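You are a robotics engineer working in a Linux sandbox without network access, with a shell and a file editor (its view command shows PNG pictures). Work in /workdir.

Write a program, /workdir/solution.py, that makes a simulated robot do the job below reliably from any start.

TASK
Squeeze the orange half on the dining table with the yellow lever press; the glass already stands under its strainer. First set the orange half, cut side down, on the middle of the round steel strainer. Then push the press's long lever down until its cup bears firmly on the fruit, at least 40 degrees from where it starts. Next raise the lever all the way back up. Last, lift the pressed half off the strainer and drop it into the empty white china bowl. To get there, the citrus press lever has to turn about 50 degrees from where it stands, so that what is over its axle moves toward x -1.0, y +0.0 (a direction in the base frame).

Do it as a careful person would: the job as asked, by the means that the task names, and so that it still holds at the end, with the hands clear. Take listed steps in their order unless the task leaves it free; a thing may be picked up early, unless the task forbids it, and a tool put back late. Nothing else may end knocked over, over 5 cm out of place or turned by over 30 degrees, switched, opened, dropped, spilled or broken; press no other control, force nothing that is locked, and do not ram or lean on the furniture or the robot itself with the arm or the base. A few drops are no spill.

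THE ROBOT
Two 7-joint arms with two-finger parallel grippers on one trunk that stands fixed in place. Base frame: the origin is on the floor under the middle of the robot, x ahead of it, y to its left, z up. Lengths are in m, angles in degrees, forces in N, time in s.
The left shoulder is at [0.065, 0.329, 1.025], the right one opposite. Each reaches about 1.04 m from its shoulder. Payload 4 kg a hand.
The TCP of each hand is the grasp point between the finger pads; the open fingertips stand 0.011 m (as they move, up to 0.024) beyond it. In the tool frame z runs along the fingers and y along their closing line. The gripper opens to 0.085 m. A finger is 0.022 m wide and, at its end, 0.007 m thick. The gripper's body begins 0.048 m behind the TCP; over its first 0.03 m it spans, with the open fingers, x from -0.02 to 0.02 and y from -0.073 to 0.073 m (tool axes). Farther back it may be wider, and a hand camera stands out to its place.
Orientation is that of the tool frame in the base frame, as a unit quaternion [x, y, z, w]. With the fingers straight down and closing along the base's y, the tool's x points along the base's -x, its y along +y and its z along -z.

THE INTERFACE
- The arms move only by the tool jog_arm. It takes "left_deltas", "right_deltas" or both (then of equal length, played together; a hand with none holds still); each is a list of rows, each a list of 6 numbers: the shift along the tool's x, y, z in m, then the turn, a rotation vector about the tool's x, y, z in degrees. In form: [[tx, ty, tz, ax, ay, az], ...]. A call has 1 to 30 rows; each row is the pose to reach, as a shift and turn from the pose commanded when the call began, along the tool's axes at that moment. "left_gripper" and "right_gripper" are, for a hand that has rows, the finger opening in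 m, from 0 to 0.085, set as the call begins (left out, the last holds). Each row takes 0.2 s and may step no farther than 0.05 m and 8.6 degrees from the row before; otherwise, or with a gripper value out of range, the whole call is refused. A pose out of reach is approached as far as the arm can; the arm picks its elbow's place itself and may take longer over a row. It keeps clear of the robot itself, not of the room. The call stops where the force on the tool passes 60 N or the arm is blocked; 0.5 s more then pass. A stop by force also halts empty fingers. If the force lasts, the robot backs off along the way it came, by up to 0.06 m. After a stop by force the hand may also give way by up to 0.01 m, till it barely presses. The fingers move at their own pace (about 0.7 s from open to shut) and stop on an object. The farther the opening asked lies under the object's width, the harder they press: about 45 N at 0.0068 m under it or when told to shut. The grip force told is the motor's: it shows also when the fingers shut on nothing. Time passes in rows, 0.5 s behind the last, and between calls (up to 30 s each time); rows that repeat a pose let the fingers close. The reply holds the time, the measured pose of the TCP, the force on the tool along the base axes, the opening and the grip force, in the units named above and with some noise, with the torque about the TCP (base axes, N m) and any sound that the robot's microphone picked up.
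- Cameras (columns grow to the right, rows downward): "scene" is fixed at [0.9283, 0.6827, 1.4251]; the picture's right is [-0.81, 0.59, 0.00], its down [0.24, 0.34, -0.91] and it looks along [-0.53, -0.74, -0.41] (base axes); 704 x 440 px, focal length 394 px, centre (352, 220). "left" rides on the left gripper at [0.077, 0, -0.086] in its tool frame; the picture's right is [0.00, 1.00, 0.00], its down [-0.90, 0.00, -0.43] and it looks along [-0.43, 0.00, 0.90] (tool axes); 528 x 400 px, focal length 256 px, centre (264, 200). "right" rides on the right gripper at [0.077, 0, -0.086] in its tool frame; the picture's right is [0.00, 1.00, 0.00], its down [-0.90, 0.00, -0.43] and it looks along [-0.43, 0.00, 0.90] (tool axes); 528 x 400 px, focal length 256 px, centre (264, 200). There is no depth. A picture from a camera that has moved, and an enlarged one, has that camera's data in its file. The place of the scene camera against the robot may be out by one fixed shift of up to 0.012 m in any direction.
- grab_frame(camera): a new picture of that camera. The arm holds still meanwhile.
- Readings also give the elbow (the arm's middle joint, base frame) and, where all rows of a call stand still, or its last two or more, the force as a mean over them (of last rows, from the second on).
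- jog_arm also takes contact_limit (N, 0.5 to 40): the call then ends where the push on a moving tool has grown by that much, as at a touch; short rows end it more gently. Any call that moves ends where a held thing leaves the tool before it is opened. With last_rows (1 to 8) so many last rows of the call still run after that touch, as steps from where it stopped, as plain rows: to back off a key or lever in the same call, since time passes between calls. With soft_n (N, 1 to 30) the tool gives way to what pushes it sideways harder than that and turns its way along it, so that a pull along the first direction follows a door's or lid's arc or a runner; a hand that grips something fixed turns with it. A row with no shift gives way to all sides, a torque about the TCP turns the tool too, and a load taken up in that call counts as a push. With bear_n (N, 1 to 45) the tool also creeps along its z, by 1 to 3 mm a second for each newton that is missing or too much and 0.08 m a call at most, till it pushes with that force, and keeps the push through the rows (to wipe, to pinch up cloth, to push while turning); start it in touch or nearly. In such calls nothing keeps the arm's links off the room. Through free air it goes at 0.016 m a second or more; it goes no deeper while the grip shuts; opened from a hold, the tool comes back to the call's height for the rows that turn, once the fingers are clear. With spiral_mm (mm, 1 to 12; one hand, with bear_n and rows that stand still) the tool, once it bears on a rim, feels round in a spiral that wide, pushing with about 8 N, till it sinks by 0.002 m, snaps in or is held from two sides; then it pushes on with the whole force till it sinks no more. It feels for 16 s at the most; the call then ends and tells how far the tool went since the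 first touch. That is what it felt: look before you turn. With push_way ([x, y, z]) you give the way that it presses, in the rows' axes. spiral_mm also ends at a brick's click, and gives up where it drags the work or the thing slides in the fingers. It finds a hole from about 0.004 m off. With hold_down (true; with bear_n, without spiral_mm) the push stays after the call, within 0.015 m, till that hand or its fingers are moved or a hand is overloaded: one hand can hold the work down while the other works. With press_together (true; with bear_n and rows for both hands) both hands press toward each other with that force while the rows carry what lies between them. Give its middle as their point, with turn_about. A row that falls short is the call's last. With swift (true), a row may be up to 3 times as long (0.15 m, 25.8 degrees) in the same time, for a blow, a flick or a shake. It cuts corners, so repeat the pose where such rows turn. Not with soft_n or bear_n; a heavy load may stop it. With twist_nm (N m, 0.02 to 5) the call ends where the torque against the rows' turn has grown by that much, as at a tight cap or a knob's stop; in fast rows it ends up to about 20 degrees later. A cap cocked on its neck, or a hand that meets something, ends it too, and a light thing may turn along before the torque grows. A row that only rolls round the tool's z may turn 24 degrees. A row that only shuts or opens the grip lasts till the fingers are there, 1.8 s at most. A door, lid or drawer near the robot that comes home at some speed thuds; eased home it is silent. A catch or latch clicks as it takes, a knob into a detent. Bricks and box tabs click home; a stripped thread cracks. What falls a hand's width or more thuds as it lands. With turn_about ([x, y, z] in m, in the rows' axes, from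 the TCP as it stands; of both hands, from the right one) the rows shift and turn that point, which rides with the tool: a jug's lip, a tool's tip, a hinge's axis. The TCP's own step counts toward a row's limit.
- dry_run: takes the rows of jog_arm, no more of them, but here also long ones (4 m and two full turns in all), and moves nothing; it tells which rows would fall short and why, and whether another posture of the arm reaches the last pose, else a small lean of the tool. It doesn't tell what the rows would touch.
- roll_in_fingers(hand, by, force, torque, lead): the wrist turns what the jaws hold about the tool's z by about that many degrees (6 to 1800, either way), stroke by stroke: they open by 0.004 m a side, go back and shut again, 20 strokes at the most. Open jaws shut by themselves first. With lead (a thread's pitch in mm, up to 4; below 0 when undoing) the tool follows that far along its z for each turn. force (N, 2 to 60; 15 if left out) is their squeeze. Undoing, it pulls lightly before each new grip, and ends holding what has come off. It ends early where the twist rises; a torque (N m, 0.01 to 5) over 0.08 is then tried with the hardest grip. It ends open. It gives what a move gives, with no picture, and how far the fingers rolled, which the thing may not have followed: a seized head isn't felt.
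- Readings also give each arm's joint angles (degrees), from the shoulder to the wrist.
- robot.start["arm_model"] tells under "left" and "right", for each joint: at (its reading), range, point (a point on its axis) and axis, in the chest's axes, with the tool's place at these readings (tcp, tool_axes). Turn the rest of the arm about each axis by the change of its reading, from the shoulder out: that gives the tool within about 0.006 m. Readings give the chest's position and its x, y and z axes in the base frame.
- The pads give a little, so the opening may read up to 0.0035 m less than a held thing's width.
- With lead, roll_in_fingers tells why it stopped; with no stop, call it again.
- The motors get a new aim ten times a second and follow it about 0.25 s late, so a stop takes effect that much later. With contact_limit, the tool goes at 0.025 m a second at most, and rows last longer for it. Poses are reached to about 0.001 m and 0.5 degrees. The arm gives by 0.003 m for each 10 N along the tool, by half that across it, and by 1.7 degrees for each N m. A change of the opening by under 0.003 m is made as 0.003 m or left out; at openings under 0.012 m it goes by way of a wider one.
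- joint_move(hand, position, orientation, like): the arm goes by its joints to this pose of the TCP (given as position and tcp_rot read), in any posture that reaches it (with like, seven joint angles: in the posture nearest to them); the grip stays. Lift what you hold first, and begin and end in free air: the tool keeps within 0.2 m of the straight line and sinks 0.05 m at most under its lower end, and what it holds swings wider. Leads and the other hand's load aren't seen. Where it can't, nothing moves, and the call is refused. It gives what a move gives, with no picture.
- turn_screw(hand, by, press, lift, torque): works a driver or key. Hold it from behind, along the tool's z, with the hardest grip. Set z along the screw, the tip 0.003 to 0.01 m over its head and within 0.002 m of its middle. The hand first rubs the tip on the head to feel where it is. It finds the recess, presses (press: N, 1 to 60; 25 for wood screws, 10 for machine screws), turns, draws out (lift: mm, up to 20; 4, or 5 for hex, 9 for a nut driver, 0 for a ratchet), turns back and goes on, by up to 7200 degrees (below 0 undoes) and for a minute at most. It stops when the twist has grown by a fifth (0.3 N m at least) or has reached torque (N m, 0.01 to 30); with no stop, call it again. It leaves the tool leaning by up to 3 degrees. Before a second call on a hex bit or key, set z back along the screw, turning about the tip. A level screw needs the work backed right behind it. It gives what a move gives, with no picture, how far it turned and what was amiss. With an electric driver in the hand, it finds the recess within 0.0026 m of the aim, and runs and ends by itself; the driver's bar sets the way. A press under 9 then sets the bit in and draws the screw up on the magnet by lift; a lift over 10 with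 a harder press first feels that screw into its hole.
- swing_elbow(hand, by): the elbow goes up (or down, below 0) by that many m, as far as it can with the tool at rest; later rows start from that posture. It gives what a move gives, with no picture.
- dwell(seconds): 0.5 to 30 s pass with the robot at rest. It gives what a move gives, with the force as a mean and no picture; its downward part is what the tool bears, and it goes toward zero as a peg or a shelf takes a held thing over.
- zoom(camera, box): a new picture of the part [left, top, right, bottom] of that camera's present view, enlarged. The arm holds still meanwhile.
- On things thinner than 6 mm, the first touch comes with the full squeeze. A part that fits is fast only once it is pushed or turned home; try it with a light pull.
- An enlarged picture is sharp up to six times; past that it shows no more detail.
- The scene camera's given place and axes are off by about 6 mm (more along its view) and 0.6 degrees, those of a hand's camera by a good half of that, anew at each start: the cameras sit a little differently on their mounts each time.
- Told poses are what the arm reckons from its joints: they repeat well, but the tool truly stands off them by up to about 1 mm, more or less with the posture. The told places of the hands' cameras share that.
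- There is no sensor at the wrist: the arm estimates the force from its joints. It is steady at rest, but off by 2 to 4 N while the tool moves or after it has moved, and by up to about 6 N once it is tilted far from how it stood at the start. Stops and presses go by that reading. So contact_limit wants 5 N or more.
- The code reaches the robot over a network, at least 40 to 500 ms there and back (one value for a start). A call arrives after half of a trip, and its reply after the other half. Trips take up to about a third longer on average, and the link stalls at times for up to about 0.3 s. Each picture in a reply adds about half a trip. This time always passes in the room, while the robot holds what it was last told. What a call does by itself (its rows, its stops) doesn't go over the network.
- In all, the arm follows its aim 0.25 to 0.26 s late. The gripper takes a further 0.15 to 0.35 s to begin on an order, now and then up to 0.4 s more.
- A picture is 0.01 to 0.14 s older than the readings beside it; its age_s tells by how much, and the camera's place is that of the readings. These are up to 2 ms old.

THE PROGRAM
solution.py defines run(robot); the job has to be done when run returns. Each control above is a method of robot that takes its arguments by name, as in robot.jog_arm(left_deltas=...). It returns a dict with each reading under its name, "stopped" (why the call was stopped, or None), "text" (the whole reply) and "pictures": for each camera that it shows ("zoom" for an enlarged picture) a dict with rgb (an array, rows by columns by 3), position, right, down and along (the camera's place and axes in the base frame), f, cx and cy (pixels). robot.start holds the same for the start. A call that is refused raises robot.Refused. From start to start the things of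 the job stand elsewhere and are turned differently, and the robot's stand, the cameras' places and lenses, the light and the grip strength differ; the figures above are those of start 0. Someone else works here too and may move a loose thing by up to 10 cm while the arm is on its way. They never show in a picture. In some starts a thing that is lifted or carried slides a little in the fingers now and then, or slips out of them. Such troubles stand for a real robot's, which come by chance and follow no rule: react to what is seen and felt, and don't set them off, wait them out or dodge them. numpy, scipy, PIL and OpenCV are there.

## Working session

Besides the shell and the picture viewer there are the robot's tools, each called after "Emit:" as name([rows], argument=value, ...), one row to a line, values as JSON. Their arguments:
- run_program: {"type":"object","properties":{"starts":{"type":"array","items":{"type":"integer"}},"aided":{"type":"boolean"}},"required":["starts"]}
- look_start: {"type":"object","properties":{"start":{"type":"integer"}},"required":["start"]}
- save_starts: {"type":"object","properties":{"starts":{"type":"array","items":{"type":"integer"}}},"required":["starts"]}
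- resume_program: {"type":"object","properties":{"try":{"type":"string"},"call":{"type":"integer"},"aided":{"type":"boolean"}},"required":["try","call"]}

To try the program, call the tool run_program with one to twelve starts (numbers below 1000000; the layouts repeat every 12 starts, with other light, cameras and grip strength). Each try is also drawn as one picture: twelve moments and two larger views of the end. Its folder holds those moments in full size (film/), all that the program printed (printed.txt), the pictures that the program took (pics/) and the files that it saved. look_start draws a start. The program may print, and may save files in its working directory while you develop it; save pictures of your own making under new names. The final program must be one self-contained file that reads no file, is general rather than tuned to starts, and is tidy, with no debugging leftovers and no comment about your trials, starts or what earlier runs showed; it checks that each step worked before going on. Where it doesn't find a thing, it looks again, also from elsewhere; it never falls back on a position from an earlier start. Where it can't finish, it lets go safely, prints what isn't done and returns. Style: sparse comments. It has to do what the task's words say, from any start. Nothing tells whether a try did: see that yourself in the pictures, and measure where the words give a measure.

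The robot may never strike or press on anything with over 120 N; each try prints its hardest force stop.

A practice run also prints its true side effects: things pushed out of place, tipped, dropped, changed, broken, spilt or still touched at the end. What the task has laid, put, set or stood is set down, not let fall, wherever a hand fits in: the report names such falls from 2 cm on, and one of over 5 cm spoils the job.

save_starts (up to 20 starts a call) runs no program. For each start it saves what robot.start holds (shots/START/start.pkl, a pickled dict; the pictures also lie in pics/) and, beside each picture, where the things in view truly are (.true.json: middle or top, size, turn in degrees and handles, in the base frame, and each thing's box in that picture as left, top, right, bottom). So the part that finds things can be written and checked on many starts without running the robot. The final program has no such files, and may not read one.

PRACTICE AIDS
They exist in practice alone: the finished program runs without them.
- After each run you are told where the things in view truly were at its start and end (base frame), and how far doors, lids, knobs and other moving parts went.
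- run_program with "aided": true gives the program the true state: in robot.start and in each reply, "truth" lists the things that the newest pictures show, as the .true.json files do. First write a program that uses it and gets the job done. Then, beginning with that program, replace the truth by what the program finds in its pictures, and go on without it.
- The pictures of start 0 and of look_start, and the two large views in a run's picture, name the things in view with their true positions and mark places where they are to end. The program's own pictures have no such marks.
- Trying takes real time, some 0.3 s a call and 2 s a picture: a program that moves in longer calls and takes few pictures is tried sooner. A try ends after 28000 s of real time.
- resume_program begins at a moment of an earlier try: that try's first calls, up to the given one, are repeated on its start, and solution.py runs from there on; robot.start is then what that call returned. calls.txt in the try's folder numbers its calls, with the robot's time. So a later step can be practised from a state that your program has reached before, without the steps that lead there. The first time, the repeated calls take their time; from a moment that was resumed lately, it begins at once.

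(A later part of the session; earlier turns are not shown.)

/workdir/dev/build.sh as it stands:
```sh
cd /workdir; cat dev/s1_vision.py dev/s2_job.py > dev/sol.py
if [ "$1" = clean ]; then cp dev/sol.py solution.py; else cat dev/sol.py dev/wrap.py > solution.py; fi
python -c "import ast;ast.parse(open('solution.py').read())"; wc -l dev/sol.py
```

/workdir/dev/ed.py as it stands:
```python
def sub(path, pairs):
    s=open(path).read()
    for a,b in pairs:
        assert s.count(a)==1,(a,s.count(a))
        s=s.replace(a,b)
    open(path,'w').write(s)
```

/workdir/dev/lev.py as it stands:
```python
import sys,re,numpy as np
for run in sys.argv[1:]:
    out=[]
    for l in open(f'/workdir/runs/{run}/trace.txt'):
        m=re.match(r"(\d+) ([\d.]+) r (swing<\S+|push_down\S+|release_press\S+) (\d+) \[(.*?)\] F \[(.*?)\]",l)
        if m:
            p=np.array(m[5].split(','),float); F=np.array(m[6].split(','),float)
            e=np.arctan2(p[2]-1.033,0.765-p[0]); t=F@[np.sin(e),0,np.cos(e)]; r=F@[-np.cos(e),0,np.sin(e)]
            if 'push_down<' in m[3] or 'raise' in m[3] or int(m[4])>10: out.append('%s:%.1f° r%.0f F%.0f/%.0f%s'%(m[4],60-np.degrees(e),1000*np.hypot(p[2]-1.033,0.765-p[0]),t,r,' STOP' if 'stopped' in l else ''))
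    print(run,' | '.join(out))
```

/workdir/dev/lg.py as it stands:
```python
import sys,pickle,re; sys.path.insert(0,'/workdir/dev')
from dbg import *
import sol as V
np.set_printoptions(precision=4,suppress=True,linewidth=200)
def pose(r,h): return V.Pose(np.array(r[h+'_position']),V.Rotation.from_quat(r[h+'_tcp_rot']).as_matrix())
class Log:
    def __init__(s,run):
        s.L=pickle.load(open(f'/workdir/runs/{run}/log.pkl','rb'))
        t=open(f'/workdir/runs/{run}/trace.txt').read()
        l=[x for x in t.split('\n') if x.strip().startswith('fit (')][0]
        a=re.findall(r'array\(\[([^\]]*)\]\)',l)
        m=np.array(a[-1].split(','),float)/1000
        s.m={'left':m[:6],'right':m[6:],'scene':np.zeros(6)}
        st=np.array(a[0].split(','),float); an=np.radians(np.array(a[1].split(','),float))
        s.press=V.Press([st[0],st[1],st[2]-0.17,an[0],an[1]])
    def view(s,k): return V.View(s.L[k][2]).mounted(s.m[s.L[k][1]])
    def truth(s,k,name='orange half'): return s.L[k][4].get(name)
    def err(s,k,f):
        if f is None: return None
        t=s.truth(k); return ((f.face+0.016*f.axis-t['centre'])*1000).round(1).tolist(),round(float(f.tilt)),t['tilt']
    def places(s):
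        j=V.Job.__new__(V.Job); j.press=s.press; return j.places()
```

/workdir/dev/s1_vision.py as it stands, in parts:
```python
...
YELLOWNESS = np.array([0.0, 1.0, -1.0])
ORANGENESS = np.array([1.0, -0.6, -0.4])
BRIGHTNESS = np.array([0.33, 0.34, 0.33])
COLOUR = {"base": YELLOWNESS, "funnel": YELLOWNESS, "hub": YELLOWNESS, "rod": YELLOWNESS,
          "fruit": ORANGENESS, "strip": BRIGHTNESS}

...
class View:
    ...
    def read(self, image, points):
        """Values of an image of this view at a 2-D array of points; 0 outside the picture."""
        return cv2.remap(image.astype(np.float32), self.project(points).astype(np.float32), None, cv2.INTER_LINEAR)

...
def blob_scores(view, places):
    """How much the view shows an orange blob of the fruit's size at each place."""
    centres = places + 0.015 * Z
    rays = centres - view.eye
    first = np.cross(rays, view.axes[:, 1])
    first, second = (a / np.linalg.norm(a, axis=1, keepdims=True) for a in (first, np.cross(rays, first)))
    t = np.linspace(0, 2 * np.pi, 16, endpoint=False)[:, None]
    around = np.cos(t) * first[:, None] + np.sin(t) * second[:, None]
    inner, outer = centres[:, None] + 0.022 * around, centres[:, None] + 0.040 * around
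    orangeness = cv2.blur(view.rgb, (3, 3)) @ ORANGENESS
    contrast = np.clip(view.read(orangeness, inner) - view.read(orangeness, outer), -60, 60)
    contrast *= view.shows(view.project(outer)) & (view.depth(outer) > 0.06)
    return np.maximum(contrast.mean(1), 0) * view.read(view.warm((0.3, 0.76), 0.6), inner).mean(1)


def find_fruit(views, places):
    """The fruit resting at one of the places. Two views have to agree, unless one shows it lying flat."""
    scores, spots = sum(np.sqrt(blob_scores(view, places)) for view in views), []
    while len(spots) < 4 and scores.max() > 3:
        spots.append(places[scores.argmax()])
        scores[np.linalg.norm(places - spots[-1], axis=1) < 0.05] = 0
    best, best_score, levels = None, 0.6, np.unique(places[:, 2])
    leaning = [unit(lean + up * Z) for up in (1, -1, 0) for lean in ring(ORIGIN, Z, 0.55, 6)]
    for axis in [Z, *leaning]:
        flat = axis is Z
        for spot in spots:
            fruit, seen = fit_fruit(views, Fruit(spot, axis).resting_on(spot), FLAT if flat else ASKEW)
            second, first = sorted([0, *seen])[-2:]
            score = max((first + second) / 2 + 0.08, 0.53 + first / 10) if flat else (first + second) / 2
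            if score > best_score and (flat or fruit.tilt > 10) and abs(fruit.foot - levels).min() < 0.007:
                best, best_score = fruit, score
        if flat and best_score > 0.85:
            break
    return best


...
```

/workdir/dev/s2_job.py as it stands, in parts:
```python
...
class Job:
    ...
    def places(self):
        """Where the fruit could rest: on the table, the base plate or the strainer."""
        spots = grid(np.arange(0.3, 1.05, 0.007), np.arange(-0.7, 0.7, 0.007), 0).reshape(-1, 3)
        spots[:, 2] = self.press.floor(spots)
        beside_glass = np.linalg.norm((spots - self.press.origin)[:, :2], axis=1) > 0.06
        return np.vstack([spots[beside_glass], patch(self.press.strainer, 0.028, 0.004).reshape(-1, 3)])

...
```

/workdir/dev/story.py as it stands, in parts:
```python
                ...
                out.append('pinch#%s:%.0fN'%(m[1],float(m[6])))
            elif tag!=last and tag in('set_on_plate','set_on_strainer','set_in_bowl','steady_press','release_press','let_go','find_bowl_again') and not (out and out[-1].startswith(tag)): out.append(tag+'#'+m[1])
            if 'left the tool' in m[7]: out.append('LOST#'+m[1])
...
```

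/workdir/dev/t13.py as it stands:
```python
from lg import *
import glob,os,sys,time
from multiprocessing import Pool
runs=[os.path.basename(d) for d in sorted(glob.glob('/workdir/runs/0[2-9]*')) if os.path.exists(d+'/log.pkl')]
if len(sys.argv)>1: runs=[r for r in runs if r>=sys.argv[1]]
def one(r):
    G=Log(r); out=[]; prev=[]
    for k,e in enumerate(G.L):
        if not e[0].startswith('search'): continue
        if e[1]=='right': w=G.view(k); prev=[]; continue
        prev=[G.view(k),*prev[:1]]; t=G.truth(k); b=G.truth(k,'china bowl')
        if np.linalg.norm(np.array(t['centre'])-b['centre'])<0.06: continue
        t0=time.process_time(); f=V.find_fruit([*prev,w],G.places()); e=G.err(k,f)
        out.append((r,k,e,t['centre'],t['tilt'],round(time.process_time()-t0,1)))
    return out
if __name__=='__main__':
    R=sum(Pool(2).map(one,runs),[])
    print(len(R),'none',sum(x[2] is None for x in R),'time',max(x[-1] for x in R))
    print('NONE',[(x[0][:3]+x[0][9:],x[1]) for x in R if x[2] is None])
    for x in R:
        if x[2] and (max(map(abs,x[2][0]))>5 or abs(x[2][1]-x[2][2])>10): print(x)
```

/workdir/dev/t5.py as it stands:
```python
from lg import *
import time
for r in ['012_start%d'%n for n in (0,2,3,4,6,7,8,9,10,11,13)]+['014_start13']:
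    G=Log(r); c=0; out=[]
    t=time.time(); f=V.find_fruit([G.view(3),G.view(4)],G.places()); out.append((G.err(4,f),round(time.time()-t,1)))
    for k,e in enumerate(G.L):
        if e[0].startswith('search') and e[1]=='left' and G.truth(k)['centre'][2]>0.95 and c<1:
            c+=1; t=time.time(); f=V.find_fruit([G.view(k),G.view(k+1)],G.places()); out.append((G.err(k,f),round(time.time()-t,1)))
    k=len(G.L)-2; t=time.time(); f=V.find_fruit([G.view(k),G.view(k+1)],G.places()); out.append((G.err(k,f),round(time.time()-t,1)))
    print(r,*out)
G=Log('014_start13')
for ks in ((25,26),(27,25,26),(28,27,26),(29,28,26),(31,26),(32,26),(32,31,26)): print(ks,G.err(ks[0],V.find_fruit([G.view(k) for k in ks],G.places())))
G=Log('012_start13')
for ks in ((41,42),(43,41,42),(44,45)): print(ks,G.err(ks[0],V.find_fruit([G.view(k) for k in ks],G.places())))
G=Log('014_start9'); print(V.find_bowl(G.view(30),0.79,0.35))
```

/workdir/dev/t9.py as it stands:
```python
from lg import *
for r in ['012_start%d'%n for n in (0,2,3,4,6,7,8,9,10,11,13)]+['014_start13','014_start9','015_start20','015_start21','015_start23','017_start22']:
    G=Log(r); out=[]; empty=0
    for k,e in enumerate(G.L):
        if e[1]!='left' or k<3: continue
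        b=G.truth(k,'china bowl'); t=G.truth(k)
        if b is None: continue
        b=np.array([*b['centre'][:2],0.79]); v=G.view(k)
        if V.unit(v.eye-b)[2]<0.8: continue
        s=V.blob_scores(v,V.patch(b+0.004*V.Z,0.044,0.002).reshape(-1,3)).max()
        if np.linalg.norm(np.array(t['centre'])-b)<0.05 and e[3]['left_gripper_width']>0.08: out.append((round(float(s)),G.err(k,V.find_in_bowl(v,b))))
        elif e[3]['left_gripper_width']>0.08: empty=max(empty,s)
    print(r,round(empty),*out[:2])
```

```bash
cd /workdir/dev; python - <<'E'
from ed import sub
sub('s1_vision.py',[
("ORANGENESS = np.array([1.0, -0.6, -0.4])\n","ORANGENESS = np.array([1.0, -0.6, -0.4])\nREDNESS = np.array([1.0, -1.2, 0.2])  # tells the peel from the yellow press\n"),
('''    orangeness = cv2.blur(view.rgb, (3, 3)) @ ORANGENESS
    contrast = np.clip(view.read(orangeness, inner) - view.read(orangeness, outer), -60, 60)
''','''    redness = cv2.blur(view.rgb, (3, 3)) @ REDNESS
    contrast = np.clip(view.read(redness, inner) - view.read(redness, outer), -60, 60)
'''),
('''        spots.append(places[scores.argmax()])
        scores[np.linalg.norm(places - spots[-1], axis=1) < 0.05] = 0
''','''        offsets = places - places[scores.argmax()]
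        near = np.linalg.norm(offsets, axis=1) < 0.05
        spots.append(places[near & (offsets[:, 2] == 0) & (scores > 0.85 * scores.max())].mean(0))
        scores[near] = 0
'''),
])
E
sh build.sh; OMP_NUM_THREADS=1 python t13.py; python t9.py | cut -c1-60 | grep "("; cp s1_vision.py s1_b.py; sed -i 's/^ORANGENESS = .*/ORANGENESS = np.array([1.0, -0.85, -0.15])/' s1_vision.py; sh build.sh;  OMP_NUM_THREADS=1 python t13.py; OMP_NUM_THREADS=1 python t12.py
```

```text
1094 dev/sol.py
70 none 15 time 2.1
NONE [('0220', 35), ('0231', 53), ('0231', 54), ('0231', 55), ('0231', 56), ('0231', 57), ('0232', 31), ('0232', 36), ('0232', 37), ('0233', 35), ('0234', 16), ('0234', 17), ('0234', 18), ('0234', 19), ('0234', 20)]
012_start2 0 (49, ([-2.0, 0.0, 1.0], 0, 0))
012_start3 0 (48, ([-0.7, -0.2, 0.0], 0, 0))
012_start4 0 (39, ([-0.7, 0.6, 1.0], 0, 0))
012_start6 0 (48, ([-5.2, 0.3, 1.0], 0, 0))
012_start8 0 (50, ([-4.0, -1.0, 1.0], 0, 0))
012_start9 0 (49, ([-1.5, -1.9, 1.0], 0, 0))
012_start11 0 (44, ([-5.2, 0.2, 1.0], 0, 0))
014_start13 0 (56, ([-4.0, 0.4, 1.0], 0, 0))
017_start22 0 (44, ([-1.0, 0.3, 0.0], 0, 0)) (47, ([0.9, 1.1
1094 dev/sol.py
70 none 15 time 2.3
NONE [('0220', 35), ('0231', 53), ('0231', 54), ('0231', 55), ('0231', 56), ('0231', 57), ('0232', 31), ('0232', 36), ('0232', 37), ('0233', 35), ('0234', 16), ('0234', 17), ('0234', 18), ('0234', 19), ('0234', 20)]
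('023_start1', 31, ([-2.1, -3.2, 3.2], 159, 143), [0.541, 0.038, 0.808], 143, 1.9)
('023_start2', 30, ([16.7, 21.4, -3.3], 1, 7), [0.663, -0.074, 0.979], 7, 2.0)
table 0.0015 82 err med 0.7 p90 1.9 seen med 0.88 p10 0.81 rejected 0 bad accepted 0
table 0.004 41 err med 0.7 p90 1.9 seen med 0.87 p10 0.83 rejected 0 bad accepted 0
table 0.008 41 err med 0.7 p90 1.9 seen med 0.88 p10 0.82 rejected 0 bad accepted 0
plate 0.0015 26 err med 0.8 p90 1.2 seen med 0.86 p10 0.81 rejected 0 bad accepted 0
plate 0.004 13 err med 0.8 p90 1.1 seen med 0.85 p10 0.81 rejected 0 bad accepted 0
plate 0.008 13 err med 0.9 p90 11.8 seen med 0.84 p10 0.34 rejected 2 bad accepted 0
strainer 0.0015 160 err med 1.1 p90 2.6 seen med 0.71 p10 0.57 rejected 0 bad accepted 4
strainer 0.004 80 err med 1.1 p90 2.7 seen med 0.71 p10 0.57 rejected 1 bad accepted 4
strainer 0.008 80 err med 1.1 p90 3.2 seen med 0.70 p10 0.58 rejected 1 bad accepted 5
```

```bash
cd /workdir/dev; sed -i 's/^ORANGENESS = .*/ORANGENESS = np.array([1.0, -1.0, 0.0])/; s/fruit.tilt > 10) and/fruit.tilt > 5) and/' s1_vision.py; sh build.sh;  OMP_NUM_THREADS=1 python t13.py; OMP_NUM_THREADS=1 python t12.py
```

```text
1094 dev/sol.py
70 none 13 time 2.2
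NONE [('0220', 35), ('0231', 53), ('0231', 54), ('0231', 55), ('0231', 56), ('0231', 57), ('0232', 36), ('0232', 37), ('0234', 16), ('0234', 17), ('0234', 18), ('0234', 19), ('0234', 20)]
table 0.0015 82 err med 0.8 p90 1.9 seen med 0.88 p10 0.82 rejected 0 bad accepted 0
table 0.004 41 err med 0.8 p90 1.9 seen med 0.87 p10 0.83 rejected 0 bad accepted 0
table 0.008 41 err med 0.8 p90 1.9 seen med 0.87 p10 0.83 rejected 0 bad accepted 0
plate 0.0015 26 err med 0.7 p90 1.1 seen med 0.85 p10 0.81 rejected 0 bad accepted 0
plate 0.004 13 err med 0.7 p90 1.1 seen med 0.86 p10 0.82 rejected 0 bad accepted 0
plate 0.008 13 err med 0.7 p90 3.2 seen med 0.87 p10 0.79 rejected 1 bad accepted 0
strainer 0.0015 160 err med 1.1 p90 2.6 seen med 0.71 p10 0.58 rejected 0 bad accepted 4
strainer 0.004 80 err med 1.1 p90 2.6 seen med 0.71 p10 0.54 rejected 2 bad accepted 1
strainer 0.008 80 err med 1.1 p90 3.2 seen med 0.69 p10 0.57 rejected 1 bad accepted 3
```

```bash
cd /workdir/dev; python - <<'E'
from ed import sub
sub('s1_vision.py',[
("ORANGENESS = np.array([1.0, -1.0, 0.0])\nREDNESS = np.array([1.0, -1.2, 0.2])  # tells the peel from the yellow press\n","REDNESS = np.array([1.0, -1.1, 0.1])\n"),
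('"fruit": ORANGENESS','"fruit": REDNESS')])
E
sh build.sh;  OMP_NUM_THREADS=1 python t13.py; OMP_NUM_THREADS=1 python t12.py | grep 0.0015; python t5.py 2>&1 | cut -c1-170
```

```text
1093 dev/sol.py
70 none 13 time 2.4
NONE [('0220', 35), ('0231', 53), ('0231', 54), ('0231', 55), ('0231', 56), ('0231', 57), ('0232', 36), ('0233', 44), ('0234', 16), ('0234', 17), ('0234', 18), ('0234', 19), ('0234', 20)]
table 0.0015 82 err med 0.8 p90 1.8 seen med 0.87 p10 0.83 rejected 0 bad accepted 0
plate 0.0015 26 err med 0.6 p90 1.0 seen med 0.85 p10 0.82 rejected 0 bad accepted 0
strainer 0.0015 160 err med 1.1 p90 2.7 seen med 0.71 p10 0.57 rejected 2 bad accepted 2
012_start0 (([-0.1, -0.1, 0.8], 0, 0), 0.2) (([-0.8, 0.8, 0.1], 0, 0), 0.2) (([5.2, 0.2, -0.7], 3, 0), 2.3)
012_start2 (([0.5, -0.1, -0.5], 0, 0), 0.2) (([1.1, -0.3, -0.2], 1, 0), 0.2) (([3.0, 0.8, -5.0], 0, 0), 1.2)
012_start3 (([-0.1, 0.9, -0.3], 0, 0), 0.2) (([0.8, 1.6, 2.1], 1, 0), 1.7) (([4.2, 0.4, -4.8], 0, 0), 1.3)
012_start4 (([-0.9, 0.4, 0.8], 0, 0), 0.2) (([-0.1, 0.0, 0.6], 0, 0), 0.2) (([2.1, -0.2, -3.5], 0, 0), 1.3)
012_start6 (([-1.9, 0.1, 0.9], 0, 0), 0.2) (([-2.5, 0.6, -0.4], 0, 0), 0.2) (([-0.2, -0.2, -3.0], 0, 0), 1.2)
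012_start7 (([-0.7, 0.6, 0.6], 0, 0), 0.2) (([-1.2, 0.4, -0.1], 0, 0), 0.2) (([0.5, 1.3, -0.7], 9, 0), 1.6)
012_start8 (([-0.2, -0.8, 0.4], 0, 0), 0.2) (([1.0, -0.3, -0.6], 0, 0), 0.2) (([2.0, -0.6, -4.2], 0, 0), 1.2)
012_start9 (([-0.5, -0.1, 0.9], 0, 0), 0.2) (([-0.6, -1.0, 1.2], 0, 0), 1.6) (([2.1, -0.2, -1.5], 0, 0), 1.4)
012_start10 (([0.5, 0.2, 0.7], 0, 0), 0.2) (([0.3, 0.1, 0.6], 0, 0), 1.6) (([2.0, 0.4, 0.1], 2, 0), 2.0)
012_start11 (([-3.3, 2.2, -0.1], 0, 0), 0.2) (([-3.0, 0.7, -1.0], 0, 0), 1.7) (([1.2, 0.2, -5.5], 0, 0), 1.3)
012_start13 (([0.9, 0.1, -0.4], 0, 0), 0.2) (([-0.3, 0.0, 0.5], 1, 0), 0.2) (([0.5, 1.0, 0.3], 1, 0), 1.2)
014_start13 (([0.6, -0.0, -0.1], 0, 0), 0.2) (([0.0, 0.6, 0.5], 0, 0), 0.2) (([1.9, 0.6, -3.8], 0, 0), 1.3)
(25, 26) ([0.3, -0.3, -0.6], 19, 17)
(27, 25, 26) ([-0.2, -0.1, -0.5], 19, 17)
(28, 27, 26) ([-0.2, 0.4, -0.9], 19, 17)
(29, 28, 26) ([-0.2, -0.6, -0.3], 16, 17)
(31, 26) ([-0.2, 0.4, -0.9], 19, 17)
(32, 26) ([0.0, 0.6, -1.0], 19, 17)
(32, 31, 26) ([-0.1, 0.4, -0.7], 18, 17)
(41, 42) ([0.6, 1.0, 0.2], 1, 0)
(43, 41, 42) ([0.6, 1.0, 0.2], 1, 0)
(44, 45) ([0.6, 1.3, -0.0], 1, 0)
[0.6   0.193 0.79 ]
```

```bash
cd /workdir; sed -i 's/^DROPS, MODES, SEED = .*/DROPS, MODES, SEED = (0, 0), (0, 1, 1), 0/' dev/wrap.py; sh dev/build.sh
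```

```text
1093 dev/sol.py
```

Emit:
run_program(starts=[24,25,26,27,28,29,30,31,32,33,34,35])

```text
start 24: the program ran to its end; ended at 157 s after 88 calls; force stops 0; side effects: none; picture: runs/026_start24/film.png
truly, at the start (base frame, m): orange half middle [0.49, 0.046, 0.806], turned -8.0 degrees; citrus press strainer top [0.68, -0.17, 0.96], turned -90.0 degrees; citrus press lever middle [0.691, -0.17, 1.131], turned to 0.5 degrees (shut 0.0, open 60.0); china bowl middle [0.711, 0.047, 0.829], turned -169.0 degrees; china lid middle [0.65, 0.36, 0.84], turned -180.0 degrees; juice glass middle [0.68, -0.17, 0.858], turned 180.0 degrees
truly, at the end (base frame, m): orange half middle [0.707, 0.047, 0.809], turned -7.0 degrees; citrus press strainer top [0.68, -0.17, 0.96], turned -90.0 degrees; citrus press lever middle [0.691, -0.17, 1.132], turned to 0.1 degrees (shut 0.0, open 60.0); china bowl middle [0.711, 0.047, 0.829], turned -169.0 degrees; juice glass middle [0.68, -0.17, 0.858], turned -180.0 degrees; citrus press middle [0.66, -0.17, 0.908], turned -90.0 degrees; peach middle [0.962, 0.068, 0.918], turned 85.0 degrees; peach middle [1.014, 0.055, 0.968], turned -85.0 degrees; peach middle [0.987, 0.138, 0.917], turned 72.0 degrees; peach middle [1.013, 0.009, 0.915], turned -40.0 degrees; china lid middle [0.65, 0.36, 0.84], turned -180.0 degrees; peach middle [1.038, 0.13, 0.976], turned 62.0 degrees; peach middle [1.036, 0.078, 0.901], turned -49.0 degrees; terracotta bowl middle [1.035, 0.08, 0.902], turned -168.0 degrees
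truly, parts that move: citrus press lever turns from 0 (shut) to 60 (open) degrees: 0.5 at the start, 0.1 to 60 on the way, 0.1 at the end

start 25: the program ran to its end; ended at 191 s after 103 calls; force stops 0; side effects: none; picture: runs/026_start25/film.png
truly, at the start (base frame, m): orange half middle [0.499, 0.177, 0.806], turned 140.0 degrees; citrus press strainer top [0.68, -0.07, 0.96], turned -90.0 degrees; citrus press lever middle [0.691, -0.07, 1.131], turned to 0.5 degrees (shut 0.0, open 60.0); china bowl middle [0.677, 0.255, 0.829], turned 93.0 degrees; china lid middle [0.65, 0.46, 0.84], turned -180.0 degrees
truly, at the end (base frame, m): orange half middle [0.672, 0.255, 0.809], turned 171.0 degrees; citrus press strainer top [0.68, -0.07, 0.96], turned -90.0 degrees; citrus press lever middle [0.691, -0.07, 1.132], turned to 0.4 degrees (shut 0.0, open 60.0); china bowl middle [0.677, 0.255, 0.829], turned 93.0 degrees; juice glass middle [0.68, -0.07, 0.858], turned -180.0 degrees; china lid middle [0.65, 0.46, 0.84], turned -180.0 degrees; citrus press middle [0.66, -0.07, 0.908], turned -90.0 degrees; peach middle [0.962, 0.168, 0.918], turned 85.0 degrees; peach middle [0.987, 0.238, 0.917], turned 72.0 degrees; peach middle [1.014, 0.155, 0.968], turned -85.0 degrees; peach middle [1.037, 0.23, 0.976], turned 62.0 degrees
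truly, parts that move: citrus press lever turns from 0 (shut) to 60 (open) degrees: 0.5 at the start, 0.3 to 60 on the way, 0.4 at the end

start 26: the program ran to its end; ended at 156 s after 85 calls; force stops 0; side effects: none; picture: runs/026_start26/film.png
truly, at the start (base frame, m): orange half middle [0.505, 0.115, 0.806], turned 20.0 degrees; citrus press strainer top [0.68, -0.07, 0.96], turned -90.0 degrees; citrus press lever middle [0.691, -0.07, 1.131], turned to 0.5 degrees (shut 0.0, open 60.0); china bowl middle [0.699, 0.239, 0.829], turned -9.0 degrees; china lid middle [0.65, 0.46, 0.84], turned -180.0 degrees
truly, at the end (base frame, m): orange half middle [0.69, 0.24, 0.809], turned 19.0 degrees; citrus press strainer top [0.68, -0.069, 0.96], turned -90.0 degrees; citrus press lever middle [0.691, -0.07, 1.132], turned to 0.3 degrees (shut 0.0, open 60.0); china bowl middle [0.698, 0.24, 0.829], turned -9.0 degrees; juice glass middle [0.68, -0.069, 0.858], turned -180.0 degrees; citrus press middle [0.66, -0.07, 0.908], turned -90.0 degrees; china lid middle [0.65, 0.46, 0.84], turned -180.0 degrees; peach middle [0.962, 0.168, 0.918], turned 85.0 degrees; peach middle [0.987, 0.238, 0.917], turned 72.0 degrees; peach middle [1.014, 0.155, 0.968], turned -85.0 degrees; peach middle [1.038, 0.23, 0.976], turned 62.0 degrees; peach middle [1.013, 0.109, 0.915], turned -40.0 degrees; peach middle [1.036, 0.178, 0.901], turned -49.0 degrees
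truly, parts that move: citrus press lever turns from 0 (shut) to 60 (open) degrees: 0.5 at the start, -0 to 60 on the way, 0.3 at the end

start 27: the program ran to its end; ended at 164 s after 90 calls; force stops 0; side effects: none; picture: runs/026_start27/film.png
truly, at the start (base frame, m): orange half middle [0.522, 0.283, 0.806], turned -56.0 degrees; citrus press strainer top [0.68, -0.07, 0.96], turned -90.0 degrees; citrus press lever middle [0.691, -0.07, 1.131], turned to 0.5 degrees (shut 0.0, open 60.0); china bowl middle [0.725, 0.169, 0.829], turned -87.0 degrees; china lid middle [0.65, 0.46, 0.84], turned -180.0 degrees
truly, at the end (base frame, m): orange half middle [0.727, 0.169, 0.809], turned -73.0 degrees; citrus press strainer top [0.68, -0.07, 0.96], turned -90.0 degrees; citrus press lever middle [0.691, -0.07, 1.131], turned to 0.5 degrees (shut 0.0, open 60.0); china bowl middle [0.725, 0.169, 0.829], turned -87.0 degrees; juice glass middle [0.68, -0.07, 0.858], turned -180.0 degrees; citrus press middle [0.66, -0.07, 0.908], turned -90.0 degrees; peach middle [0.962, 0.168, 0.918], turned 85.0 degrees; peach middle [0.987, 0.238, 0.917], turned 72.0 degrees; peach middle [1.014, 0.155, 0.968], turned -85.0 degrees; china lid middle [0.65, 0.46, 0.84], turned -180.0 degrees; peach middle [1.013, 0.109, 0.915], turned -40.0 degrees; peach middle [1.038, 0.23, 0.976], turned 62.0 degrees; peach middle [1.036, 0.178, 0.901], turned -49.0 degrees; terracotta bowl middle [1.035, 0.18, 0.902], turned -168.0 degrees; peach middle [1.058, 0.248, 0.91], turned -156.0 degrees; wooden riser middle [1.035, 0.18, 0.824], turned -180.0 degrees
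truly, parts that move: citrus press lever turns from 0 (shut) to 60 (open) degrees: 0.5 at the start, -0 to 60 on the way, 0.5 at the end

start 28: the program ran to its end; ended at 162 s after 88 calls; force stops 0; side effects: none; picture: runs/026_start28/film.png
truly, at the start (base frame, m): orange half middle [0.509, 0.108, 0.806], turned -98.0 degrees; citrus press strainer top [0.68, -0.17, 0.96], turned -90.0 degrees; citrus press lever middle [0.691, -0.17, 1.131], turned to 0.5 degrees (shut 0.0, open 60.0); china bowl middle [0.701, 0.049, 0.829], turned -10.0 degrees; china lid middle [0.65, 0.36, 0.84], turned -180.0 degrees; juice glass middle [0.68, -0.17, 0.858], turned 180.0 degrees
truly, at the end (base frame, m): orange half middle [0.695, 0.049, 0.81], turned -96.0 degrees; citrus press strainer top [0.68, -0.17, 0.96], turned -90.0 degrees; citrus press lever middle [0.691, -0.17, 1.132], turned to 0.1 degrees (shut 0.0, open 60.0); china bowl middle [0.701, 0.049, 0.829], turned -10.0 degrees; juice glass middle [0.68, -0.17, 0.858], turned -180.0 degrees; citrus press middle [0.66, -0.17, 0.908], turned -90.0 degrees; peach middle [0.962, 0.068, 0.918], turned 85.0 degrees; peach middle [1.013, 0.055, 0.968], turned -85.0 degrees; peach middle [0.987, 0.138, 0.917], turned 72.0 degrees; china lid middle [0.65, 0.36, 0.84], turned -180.0 degrees; peach middle [1.013, 0.009, 0.915], turned -40.0 degrees; peach middle [1.038, 0.13, 0.976], turned 62.0 degrees; peach middle [1.036, 0.078, 0.901], turned -49.0 degrees; terracotta bowl middle [1.035, 0.08, 0.902], turned -168.0 degrees
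truly, parts that move: citrus press lever turns from 0 (shut) to 60 (open) degrees: 0.5 at the start, 0.1 to 60 on the way, 0.1 at the end

start 29: the program ran to its end; ended at 158 s after 86 calls; force stops 0; side effects: none; picture: runs/026_start29/film.png
truly, at the start (base frame, m): orange half middle [0.505, 0.124, 0.806], turned -107.0 degrees; citrus press strainer top [0.68, -0.07, 0.96], turned -90.0 degrees; citrus press lever middle [0.691, -0.07, 1.131], turned to 0.5 degrees (shut 0.0, open 60.0); china bowl middle [0.665, 0.21, 0.829], turned -180.0 degrees; china lid middle [0.65, 0.46, 0.84], turned -180.0 degrees
truly, at the end (base frame, m): orange half middle [0.658, 0.205, 0.809], turned -109.0 degrees; citrus press strainer top [0.68, -0.07, 0.96], turned -90.0 degrees; citrus press lever middle [0.691, -0.07, 1.132], turned to 0.4 degrees (shut 0.0, open 60.0); china bowl middle [0.665, 0.21, 0.829], turned 180.0 degrees; juice glass middle [0.68, -0.07, 0.858], turned -180.0 degrees; citrus press middle [0.66, -0.07, 0.908], turned -90.0 degrees; china lid middle [0.65, 0.46, 0.84], turned -180.0 degrees; peach middle [0.962, 0.168, 0.918], turned 85.0 degrees; peach middle [0.987, 0.238, 0.917], turned 72.0 degrees; peach middle [1.014, 0.155, 0.968], turned -85.0 degrees; peach middle [1.038, 0.23, 0.976], turned 62.0 degrees
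truly, parts that move: citrus press lever turns from 0 (shut) to 60 (open) degrees: 0.5 at the start, -0 to 60 on the way, 0.4 at the end

start 30: the program ran to its end; ended at 824 s after 484 calls; force stops 0; side effects: none; picture: runs/026_start30/film.png
truly, at the start (base frame, m): orange half middle [0.513, 0.195, 0.806], turned -111.0 degrees; citrus press strainer top [0.68, -0.07, 0.96], turned -90.0 degrees; citrus press lever middle [0.691, -0.07, 1.131], turned to 0.5 degrees (shut 0.0, open 60.0); china bowl middle [0.709, 0.215, 0.829], turned -81.0 degrees; china lid middle [0.65, 0.46, 0.84], turned -180.0 degrees
truly, at the end (base frame, m): orange half middle [0.7, 0.213, 0.809], turned -114.0 degrees; citrus press strainer top [0.682, -0.07, 0.96], turned -89.0 degrees; citrus press lever middle [0.692, -0.07, 1.131], turned to 0.9 degrees (shut 0.0, open 60.0); china bowl middle [0.709, 0.215, 0.829], turned -81.0 degrees; juice glass middle [0.682, -0.07, 0.858], turned -179.0 degrees; citrus press middle [0.662, -0.07, 0.908], turned -89.0 degrees; china lid middle [0.65, 0.46, 0.84], turned -180.0 degrees; peach middle [0.962, 0.168, 0.918], turned 85.0 degrees; peach middle [0.988, 0.238, 0.917], turned 72.0 degrees; peach middle [1.013, 0.155, 0.968], turned -85.0 degrees; peach middle [1.038, 0.23, 0.976], turned 62.0 degrees; peach middle [1.013, 0.109, 0.915], turned -40.0 degrees; peach middle [1.036, 0.178, 0.901], turned -49.0 degrees; terracotta bowl middle [1.035, 0.18, 0.902], turned -168.0 degrees
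truly, parts that move: citrus press lever turns from 0 (shut) to 60 (open) degrees: 0.5 at the start, 0.2 to 60 on the way, 0.9 at the end

start 31: the program ran to its end; ended at 149 s after 86 calls; force stops 0; side effects: none; picture: runs/026_start31/film.png
truly, at the start (base frame, m): orange half middle [0.502, 0.104, 0.806], turned -121.0 degrees; citrus press strainer top [0.68, -0.12, 0.96], turned -90.0 degrees; citrus press lever middle [0.691, -0.12, 1.131], turned to 0.5 degrees (shut 0.0, open 60.0); china bowl middle [0.669, 0.184, 0.829], turned -178.0 degrees; china lid middle [0.65, 0.41, 0.84], turned -180.0 degrees
truly, at the end (base frame, m): orange half middle [0.658, 0.183, 0.809], turned -121.0 degrees; citrus press strainer top [0.68, -0.12, 0.96], turned -90.0 degrees; citrus press lever middle [0.691, -0.12, 1.132], turned to 0.1 degrees (shut 0.0, open 60.0); china bowl middle [0.666, 0.184, 0.829], turned -178.0 degrees; juice glass middle [0.68, -0.12, 0.858], turned -180.0 degrees; citrus press middle [0.66, -0.12, 0.908], turned -90.0 degrees; china lid middle [0.65, 0.41, 0.84], turned -180.0 degrees; peach middle [0.962, 0.118, 0.918], turned 85.0 degrees; peach middle [0.987, 0.188, 0.917], turned 72.0 degrees; peach middle [1.013, 0.105, 0.968], turned -85.0 degrees
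truly, parts that move: citrus press lever turns from 0 (shut) to 60 (open) degrees: 0.5 at the start, -0 to 60 on the way, 0.1 at the end

start 32: the program ran to its end; ended at 153 s after 86 calls; force stops 0; side effects: none; picture: runs/026_start32/film.png
truly, at the start (base frame, m): orange half middle [0.485, 0.126, 0.806], turned -92.0 degrees; citrus press strainer top [0.68, -0.12, 0.96], turned -90.0 degrees; citrus press lever middle [0.691, -0.12, 1.131], turned to 0.5 degrees (shut 0.0, open 60.0); china bowl middle [0.741, 0.086, 0.829], turned 90.0 degrees; china lid middle [0.65, 0.41, 0.84], turned -180.0 degrees
truly, at the end (base frame, m): orange half middle [0.739, 0.09, 0.809], turned -91.0 degrees; citrus press strainer top [0.68, -0.12, 0.96], turned -90.0 degrees; citrus press lever middle [0.691, -0.12, 1.132], turned to 0.1 degrees (shut 0.0, open 60.0); china bowl middle [0.741, 0.086, 0.829], turned 90.0 degrees; juice glass middle [0.68, -0.12, 0.858], turned -180.0 degrees; citrus press middle [0.66, -0.12, 0.908], turned -90.0 degrees; peach middle [0.962, 0.118, 0.918], turned 85.0 degrees; peach middle [1.014, 0.105, 0.968], turned -85.0 degrees; peach middle [0.987, 0.188, 0.917], turned 72.0 degrees; peach middle [1.013, 0.059, 0.915], turned -40.0 degrees; peach middle [1.037, 0.18, 0.976], turned 62.0 degrees; peach middle [1.036, 0.128, 0.901], turned -49.0 degrees; terracotta bowl middle [1.035, 0.13, 0.902], turned -168.0 degrees; china lid middle [0.65, 0.41, 0.84], turned -180.0 degrees; peach middle [1.087, 0.134, 0.97], turned -175.0 degrees; wooden riser middle [1.035, 0.13, 0.824], turned -180.0 degrees
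truly, parts that move: citrus press lever turns from 0 (shut) to 60 (open) degrees: 0.5 at the start, 0 to 60 on the way, 0.1 at the end

start 33: the program ran to its end; ended at 181 s after 104 calls; force stops 0; side effects: none; picture: runs/026_start33/film.png
truly, at the start (base frame, m): orange half middle [0.498, 0.028, 0.806], turned 154.0 degrees; citrus press strainer top [0.68, -0.12, 0.96], turned -90.0 degrees; citrus press lever middle [0.691, -0.12, 1.131], turned to 0.5 degrees (shut 0.0, open 60.0); china bowl middle [0.595, 0.193, 0.829], turned 177.0 degrees; china lid middle [0.65, 0.41, 0.84], turned -180.0 degrees
truly, at the end (base frame, m): orange half middle [0.595, 0.193, 0.809], turned 123.0 degrees; citrus press strainer top [0.68, -0.12, 0.96], turned -90.0 degrees; citrus press lever middle [0.691, -0.12, 1.132], turned to 0.1 degrees (shut 0.0, open 60.0); china bowl middle [0.595, 0.193, 0.829], turned 177.0 degrees; juice glass middle [0.68, -0.12, 0.858], turned -180.0 degrees; citrus press middle [0.66, -0.12, 0.908], turned -90.0 degrees; china lid middle [0.65, 0.41, 0.84], turned -180.0 degrees
truly, parts that move: citrus press lever turns from 0 (shut) to 60 (open) degrees: 0.5 at the start, 0 to 60 on the way, 0.1 at the end

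start 34: the program ran to its end; ended at 171 s after 93 calls; force stops 0; side effects: none; picture: runs/026_start34/film.png
truly, at the start (base frame, m): orange half middle [0.509, 0.215, 0.806], turned 28.0 degrees; citrus press strainer top [0.68, -0.07, 0.96], turned -90.0 degrees; citrus press lever middle [0.691, -0.07, 1.131], turned to 0.5 degrees (shut 0.0, open 60.0); china bowl middle [0.697, 0.152, 0.829], turned -174.0 degrees; china lid middle [0.65, 0.46, 0.84], turned -180.0 degrees
truly, at the end (base frame, m): orange half middle [0.696, 0.151, 0.809], turned 13.0 degrees; citrus press strainer top [0.68, -0.07, 0.96], turned -90.0 degrees; citrus press lever middle [0.691, -0.07, 1.132], turned to 0.3 degrees (shut 0.0, open 60.0); china bowl middle [0.697, 0.152, 0.829], turned -174.0 degrees; juice glass middle [0.68, -0.07, 0.858], turned -180.0 degrees; citrus press middle [0.66, -0.07, 0.908], turned -90.0 degrees; peach middle [0.962, 0.168, 0.918], turned 85.0 degrees; peach middle [1.014, 0.155, 0.968], turned -85.0 degrees; peach middle [0.987, 0.238, 0.917], turned 72.0 degrees; china lid middle [0.65, 0.46, 0.84], turned -180.0 degrees; peach middle [1.013, 0.109, 0.915], turned -40.0 degrees; peach middle [1.038, 0.23, 0.976], turned 62.0 degrees; peach middle [1.036, 0.178, 0.901], turned -49.0 degrees; terracotta bowl middle [1.035, 0.18, 0.902], turned -168.0 degrees
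truly, parts that move: citrus press lever turns from 0 (shut) to 60 (open) degrees: 0.5 at the start, 0.2 to 60 on the way, 0.3 at the end

start 35: the program ran to its end; ended at 231 s after 113 calls; force stops 0; side effects: none; picture: runs/026_start35/film.png
truly, at the start (base frame, m): orange half middle [0.517, 0.097, 0.806], turned -153.0 degrees; citrus press strainer top [0.68, -0.17, 0.96], turned -90.0 degrees; citrus press lever middle [0.691, -0.17, 1.131], turned to 0.5 degrees (shut 0.0, open 60.0); china bowl middle [0.714, 0.077, 0.829], turned 97.0 degrees; china lid middle [0.65, 0.36, 0.84], turned -180.0 degrees; juice glass middle [0.68, -0.17, 0.858], turned 180.0 degrees
truly, at the end (base frame, m): orange half middle [0.711, 0.075, 0.809], turned -170.0 degrees; citrus press strainer top [0.68, -0.17, 0.96], turned -90.0 degrees; citrus press lever middle [0.691, -0.17, 1.132], turned to 0.1 degrees (shut 0.0, open 60.0); china bowl middle [0.714, 0.077, 0.829], turned 97.0 degrees; juice glass middle [0.68, -0.17, 0.858], turned -180.0 degrees; citrus press middle [0.66, -0.17, 0.908], turned -90.0 degrees; peach middle [0.962, 0.068, 0.918], turned 85.0 degrees; peach middle [0.987, 0.138, 0.917], turned 72.0 degrees; peach middle [1.014, 0.055, 0.968], turned -85.0 degrees; china lid middle [0.65, 0.36, 0.84], turned -180.0 degrees; peach middle [1.013, 0.009, 0.915], turned -40.0 degrees; peach middle [1.038, 0.13, 0.976], turned 62.0 degrees; peach middle [1.036, 0.078, 0.901], turned -49.0 degrees; terracotta bowl middle [1.035, 0.08, 0.902], turned -168.0 degrees; peach middle [1.058, 0.148, 0.91], turned -156.0 degrees; wooden riser middle [1.035, 0.08, 0.824], turned -180.0 degrees
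truly, parts that move: citrus press lever turns from 0 (shut) to 60 (open) degrees: 0.5 at the start, -0 to 60 on the way, 0.1 at the end
```

```bash
cd /workdir; python dev/story.py $(ls runs | grep ^026) | sed 's/set_on_//g; s/steady_press/steady/g; s/release_press/rel/g'; python dev/lev.py $(ls runs | grep ^026) | sed 's/ r2[0-9][0-9]//g' | cut -c1-170
```

```text
026_start24: see(0.487 0.048 0.789 t0) pinch#12:26N strainer#17 see(0.683 -0.169 0.960 t0) steady#30 rel#59 see(0.684 -0.169 0.959 t1) pinch#77:26N set_in_bowl#82 see(0.709 0.049 0.789 t0)
026_start25: see(0.497 0.177 0.792 t0) pinch#14:26N strainer#19 see(0.683 -0.070 0.961 t1) steady#33 rel#60 see(0.684 -0.070 0.959 t0) pinch#78:22N LOST#79 none see(0.672 -0.069 0.959 t1) pinch#92:21N set_in_bowl#97 LOST#98 set_in_bowl#99 see(0.670 0.255 0.795 t0)
026_start26: see(0.504 0.117 0.790 t0) pinch#12:23N strainer#17 see(0.682 -0.070 0.960 t0) steady#30 rel#56 see(0.682 -0.069 0.959 t1) pinch#74:23N set_in_bowl#79 see(0.688 0.241 0.794 t0)
026_start27: see(0.523 0.285 0.789 t0) short pinch#14:31N strainer#19 see(0.682 -0.069 0.960 t0) steady#32 rel#61 see(0.682 -0.069 0.959 t2) pinch#79:21N set_in_bowl#84 see(0.723 0.169 0.794 t0)
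026_start28: see(0.508 0.110 0.790 t0) pinch#12:30N strainer#17 see(0.681 -0.170 0.961 t0) steady#30 rel#58 see(0.679 -0.170 0.960 t1) pinch#76:20N set_in_bowl#82 see(0.692 0.049 0.795 t0)
026_start29: see(0.504 0.124 0.791 t0) pinch#12:24N strainer#17 see(0.682 -0.070 0.959 t1) steady#30 rel#57 see(0.684 -0.070 0.957 t1) pinch#75:22N set_in_bowl#80 see(0.654 0.205 0.792 t0)
026_start30: see(0.511 0.197 0.791 t0) pinch#15:18N strainer#20 see(0.682 -0.070 0.960 t0) steady#33 LOST#52 LOST#57 LOST#62 LOST#67 LOST#72 LOST#78 LOST#83 LOST#88 LOST#93 LOST#99 LOST#104 LOST#109 LOST#114 LOST#119 LOST#125 LOST#130 LOST#135 LOST#140 LOST#145 LOST#151 LOST#156 LOST#161 LOST#166 LOST#171 LOST#177 LOST#182 LOST#187 LOST#192 LOST#198 LOST#203 LOST#208 LOST#213 rel#224 steady#236 LOST#256 LOST#262 LOST#267 LOST#272 LOST#277 LOST#283 LOST#288 LOST#293 LOST#298 LOST#303 LOST#308 LOST#313 LOST#318 LOST#323 LOST#328 LOST#333 LOST#338 LOST#343 LOST#349 LOST#354 LOST#360 LOST#367 LOST#372 LOST#378 LOST#383 LOST#388 LOST#394 LOST#399 LOST#404 LOST#410 LOST#415 LOST#421 LOST#426 LOST#431 LOST#435 LOST#439 rel#451 see(0.684 -0.072 0.958 t1) pinch#473:19N set_in_bowl#478 see(0.695 0.214 0.793 t0)
026_start31: see(0.501 0.106 0.792 t1) pinch#12:27N strainer#17 see(0.682 -0.120 0.960 t1) steady#30 rel#57 see(0.683 -0.120 0.959 t1) pinch#75:27N set_in_bowl#80 see(0.654 0.183 0.794 t0)
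026_start32: see(0.484 0.126 0.789 t0) pinch#12:22N strainer#17 see(0.681 -0.120 0.961 t0) steady#31 rel#57 see(0.682 -0.120 0.959 t2) pinch#75:23N set_in_bowl#80 see(0.737 0.089 0.795 t0)
026_start33: see(0.496 0.029 0.793 t0) pinch#13:27N strainer#18 see(0.680 -0.119 0.961 t0) steady#31 rel#59 see(0.681 -0.119 0.960 t1) pinch#78:27N LOST#79 none none see(0.645 -0.117 0.964 t11) pinch#93:23N set_in_bowl#98 see(0.593 0.194 0.795 t0)
026_start34: see(0.507 0.216 0.791 t0) short pinch#16:26N strainer#21 see(0.679 -0.070 0.960 t0) steady#35 rel#62 see(0.679 -0.070 0.958 t2) pinch#82:24N set_in_bowl#87 see(0.692 0.151 0.793 t0)
026_start35: see(0.513 0.095 0.793 t0) pinch#12:24N strainer#18 see(0.690 -0.167 0.960 t1) pinch#37:24N strainer#42 see(0.680 -0.170 0.960 t0) steady#55 rel#83 see(0.680 -0.169 0.958 t2) pinch#102:24N set_in_bowl#107 see(0.706 0.075 0.793 t0)
026_start24 24:41.5° F10/-3 | 0:60.0° F40/-4 | 12:43.4° F-5/-6 | 10:26.0° F-5/-2 | 10:9.2° F-7/-0 | 6:0.1° F-6/-0
026_start25 24:41.9° F8/1 | 0:59.7° F35/3 | 12:43.0° F-4/2 | 10:26.0° F-5/0 | 10:9.3° F-7/1 | 5:0.4° F-6/1
026_start26 24:39.9° F17/3 | 0:60.1° F42/5 | 13:45.3° F-13/0 | 10:27.6° F-16/3 | 10:10.5° F-18/6 | 7:-0.2° F-18/5
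026_start27 24:40.0° F13/2 | 0:60.1° F42/3 | 13:43.2° F-10/-4 | 10:26.6° F-12/-1 | 10:9.9° F-13/-0 | 6:-0.1° F-14/1
026_start28 24:40.7° F17/3 | 0:60.0° F41/2 | 12:43.6° F-11/-1 | 10:26.9° F-13/0 | 10:10.1° F-13/4 | 6:0.1° F-15/3
026_start29 24:40.6° F19/3 | 0:60.0° F46/-1 | 13:44.9° F-13/-1 | 10:27.7° F-17/-2 | 10:10.6° F-16/1 | 6:-0.3° F-21/2
026_start30 24:39.8° F15/-2 | 0:59.6° F-1/3 | 10:48.4° F-29/-12 | 10:26.9° F-29/-15 | 10:10.4° F-28/-16 | 6:-0.1° F-22/-18 | 24:39.7° F14/2 | 0:60.0° F32/-4 | 12:45.0° F-
026_start31 24:41.0° F10/-0 | 0:60.0° F37/0 | 13:42.9° F-12/-6 | 10:26.1° F-12/-5 | 10:9.4° F-12/-3 | 6:-0.2° F-12/-2
026_start32 24:41.3° F8/3 | 0:60.0° F34/7 | 12:44.1° F-12/2 | 10:27.0° F-12/2 | 10:10.0° F-12/3 | 6:0.0° F-11/3
026_start33 24:39.9° F14/5 | 0:60.0° F41/7 | 13:43.7° F-21/4 | 10:27.0° F-23/1 | 10:10.2° F-24/2 | 6:-0.2° F-26/4
026_start34 24:41.8° F4/-2 | 0:60.2° F29/0 | 12:42.9° F-5/-4 | 10:25.8° F-5/0 | 10:9.1° F-7/1 | 5:0.2° F-6/1
026_start35 24:41.3° F12/-1 | 0:60.0° F40/-1 | 12:42.6° F-3/-1 | 10:25.8° F-4/1 | 10:8.9° F-5/4 | 5:-0.0° F-7/6
```

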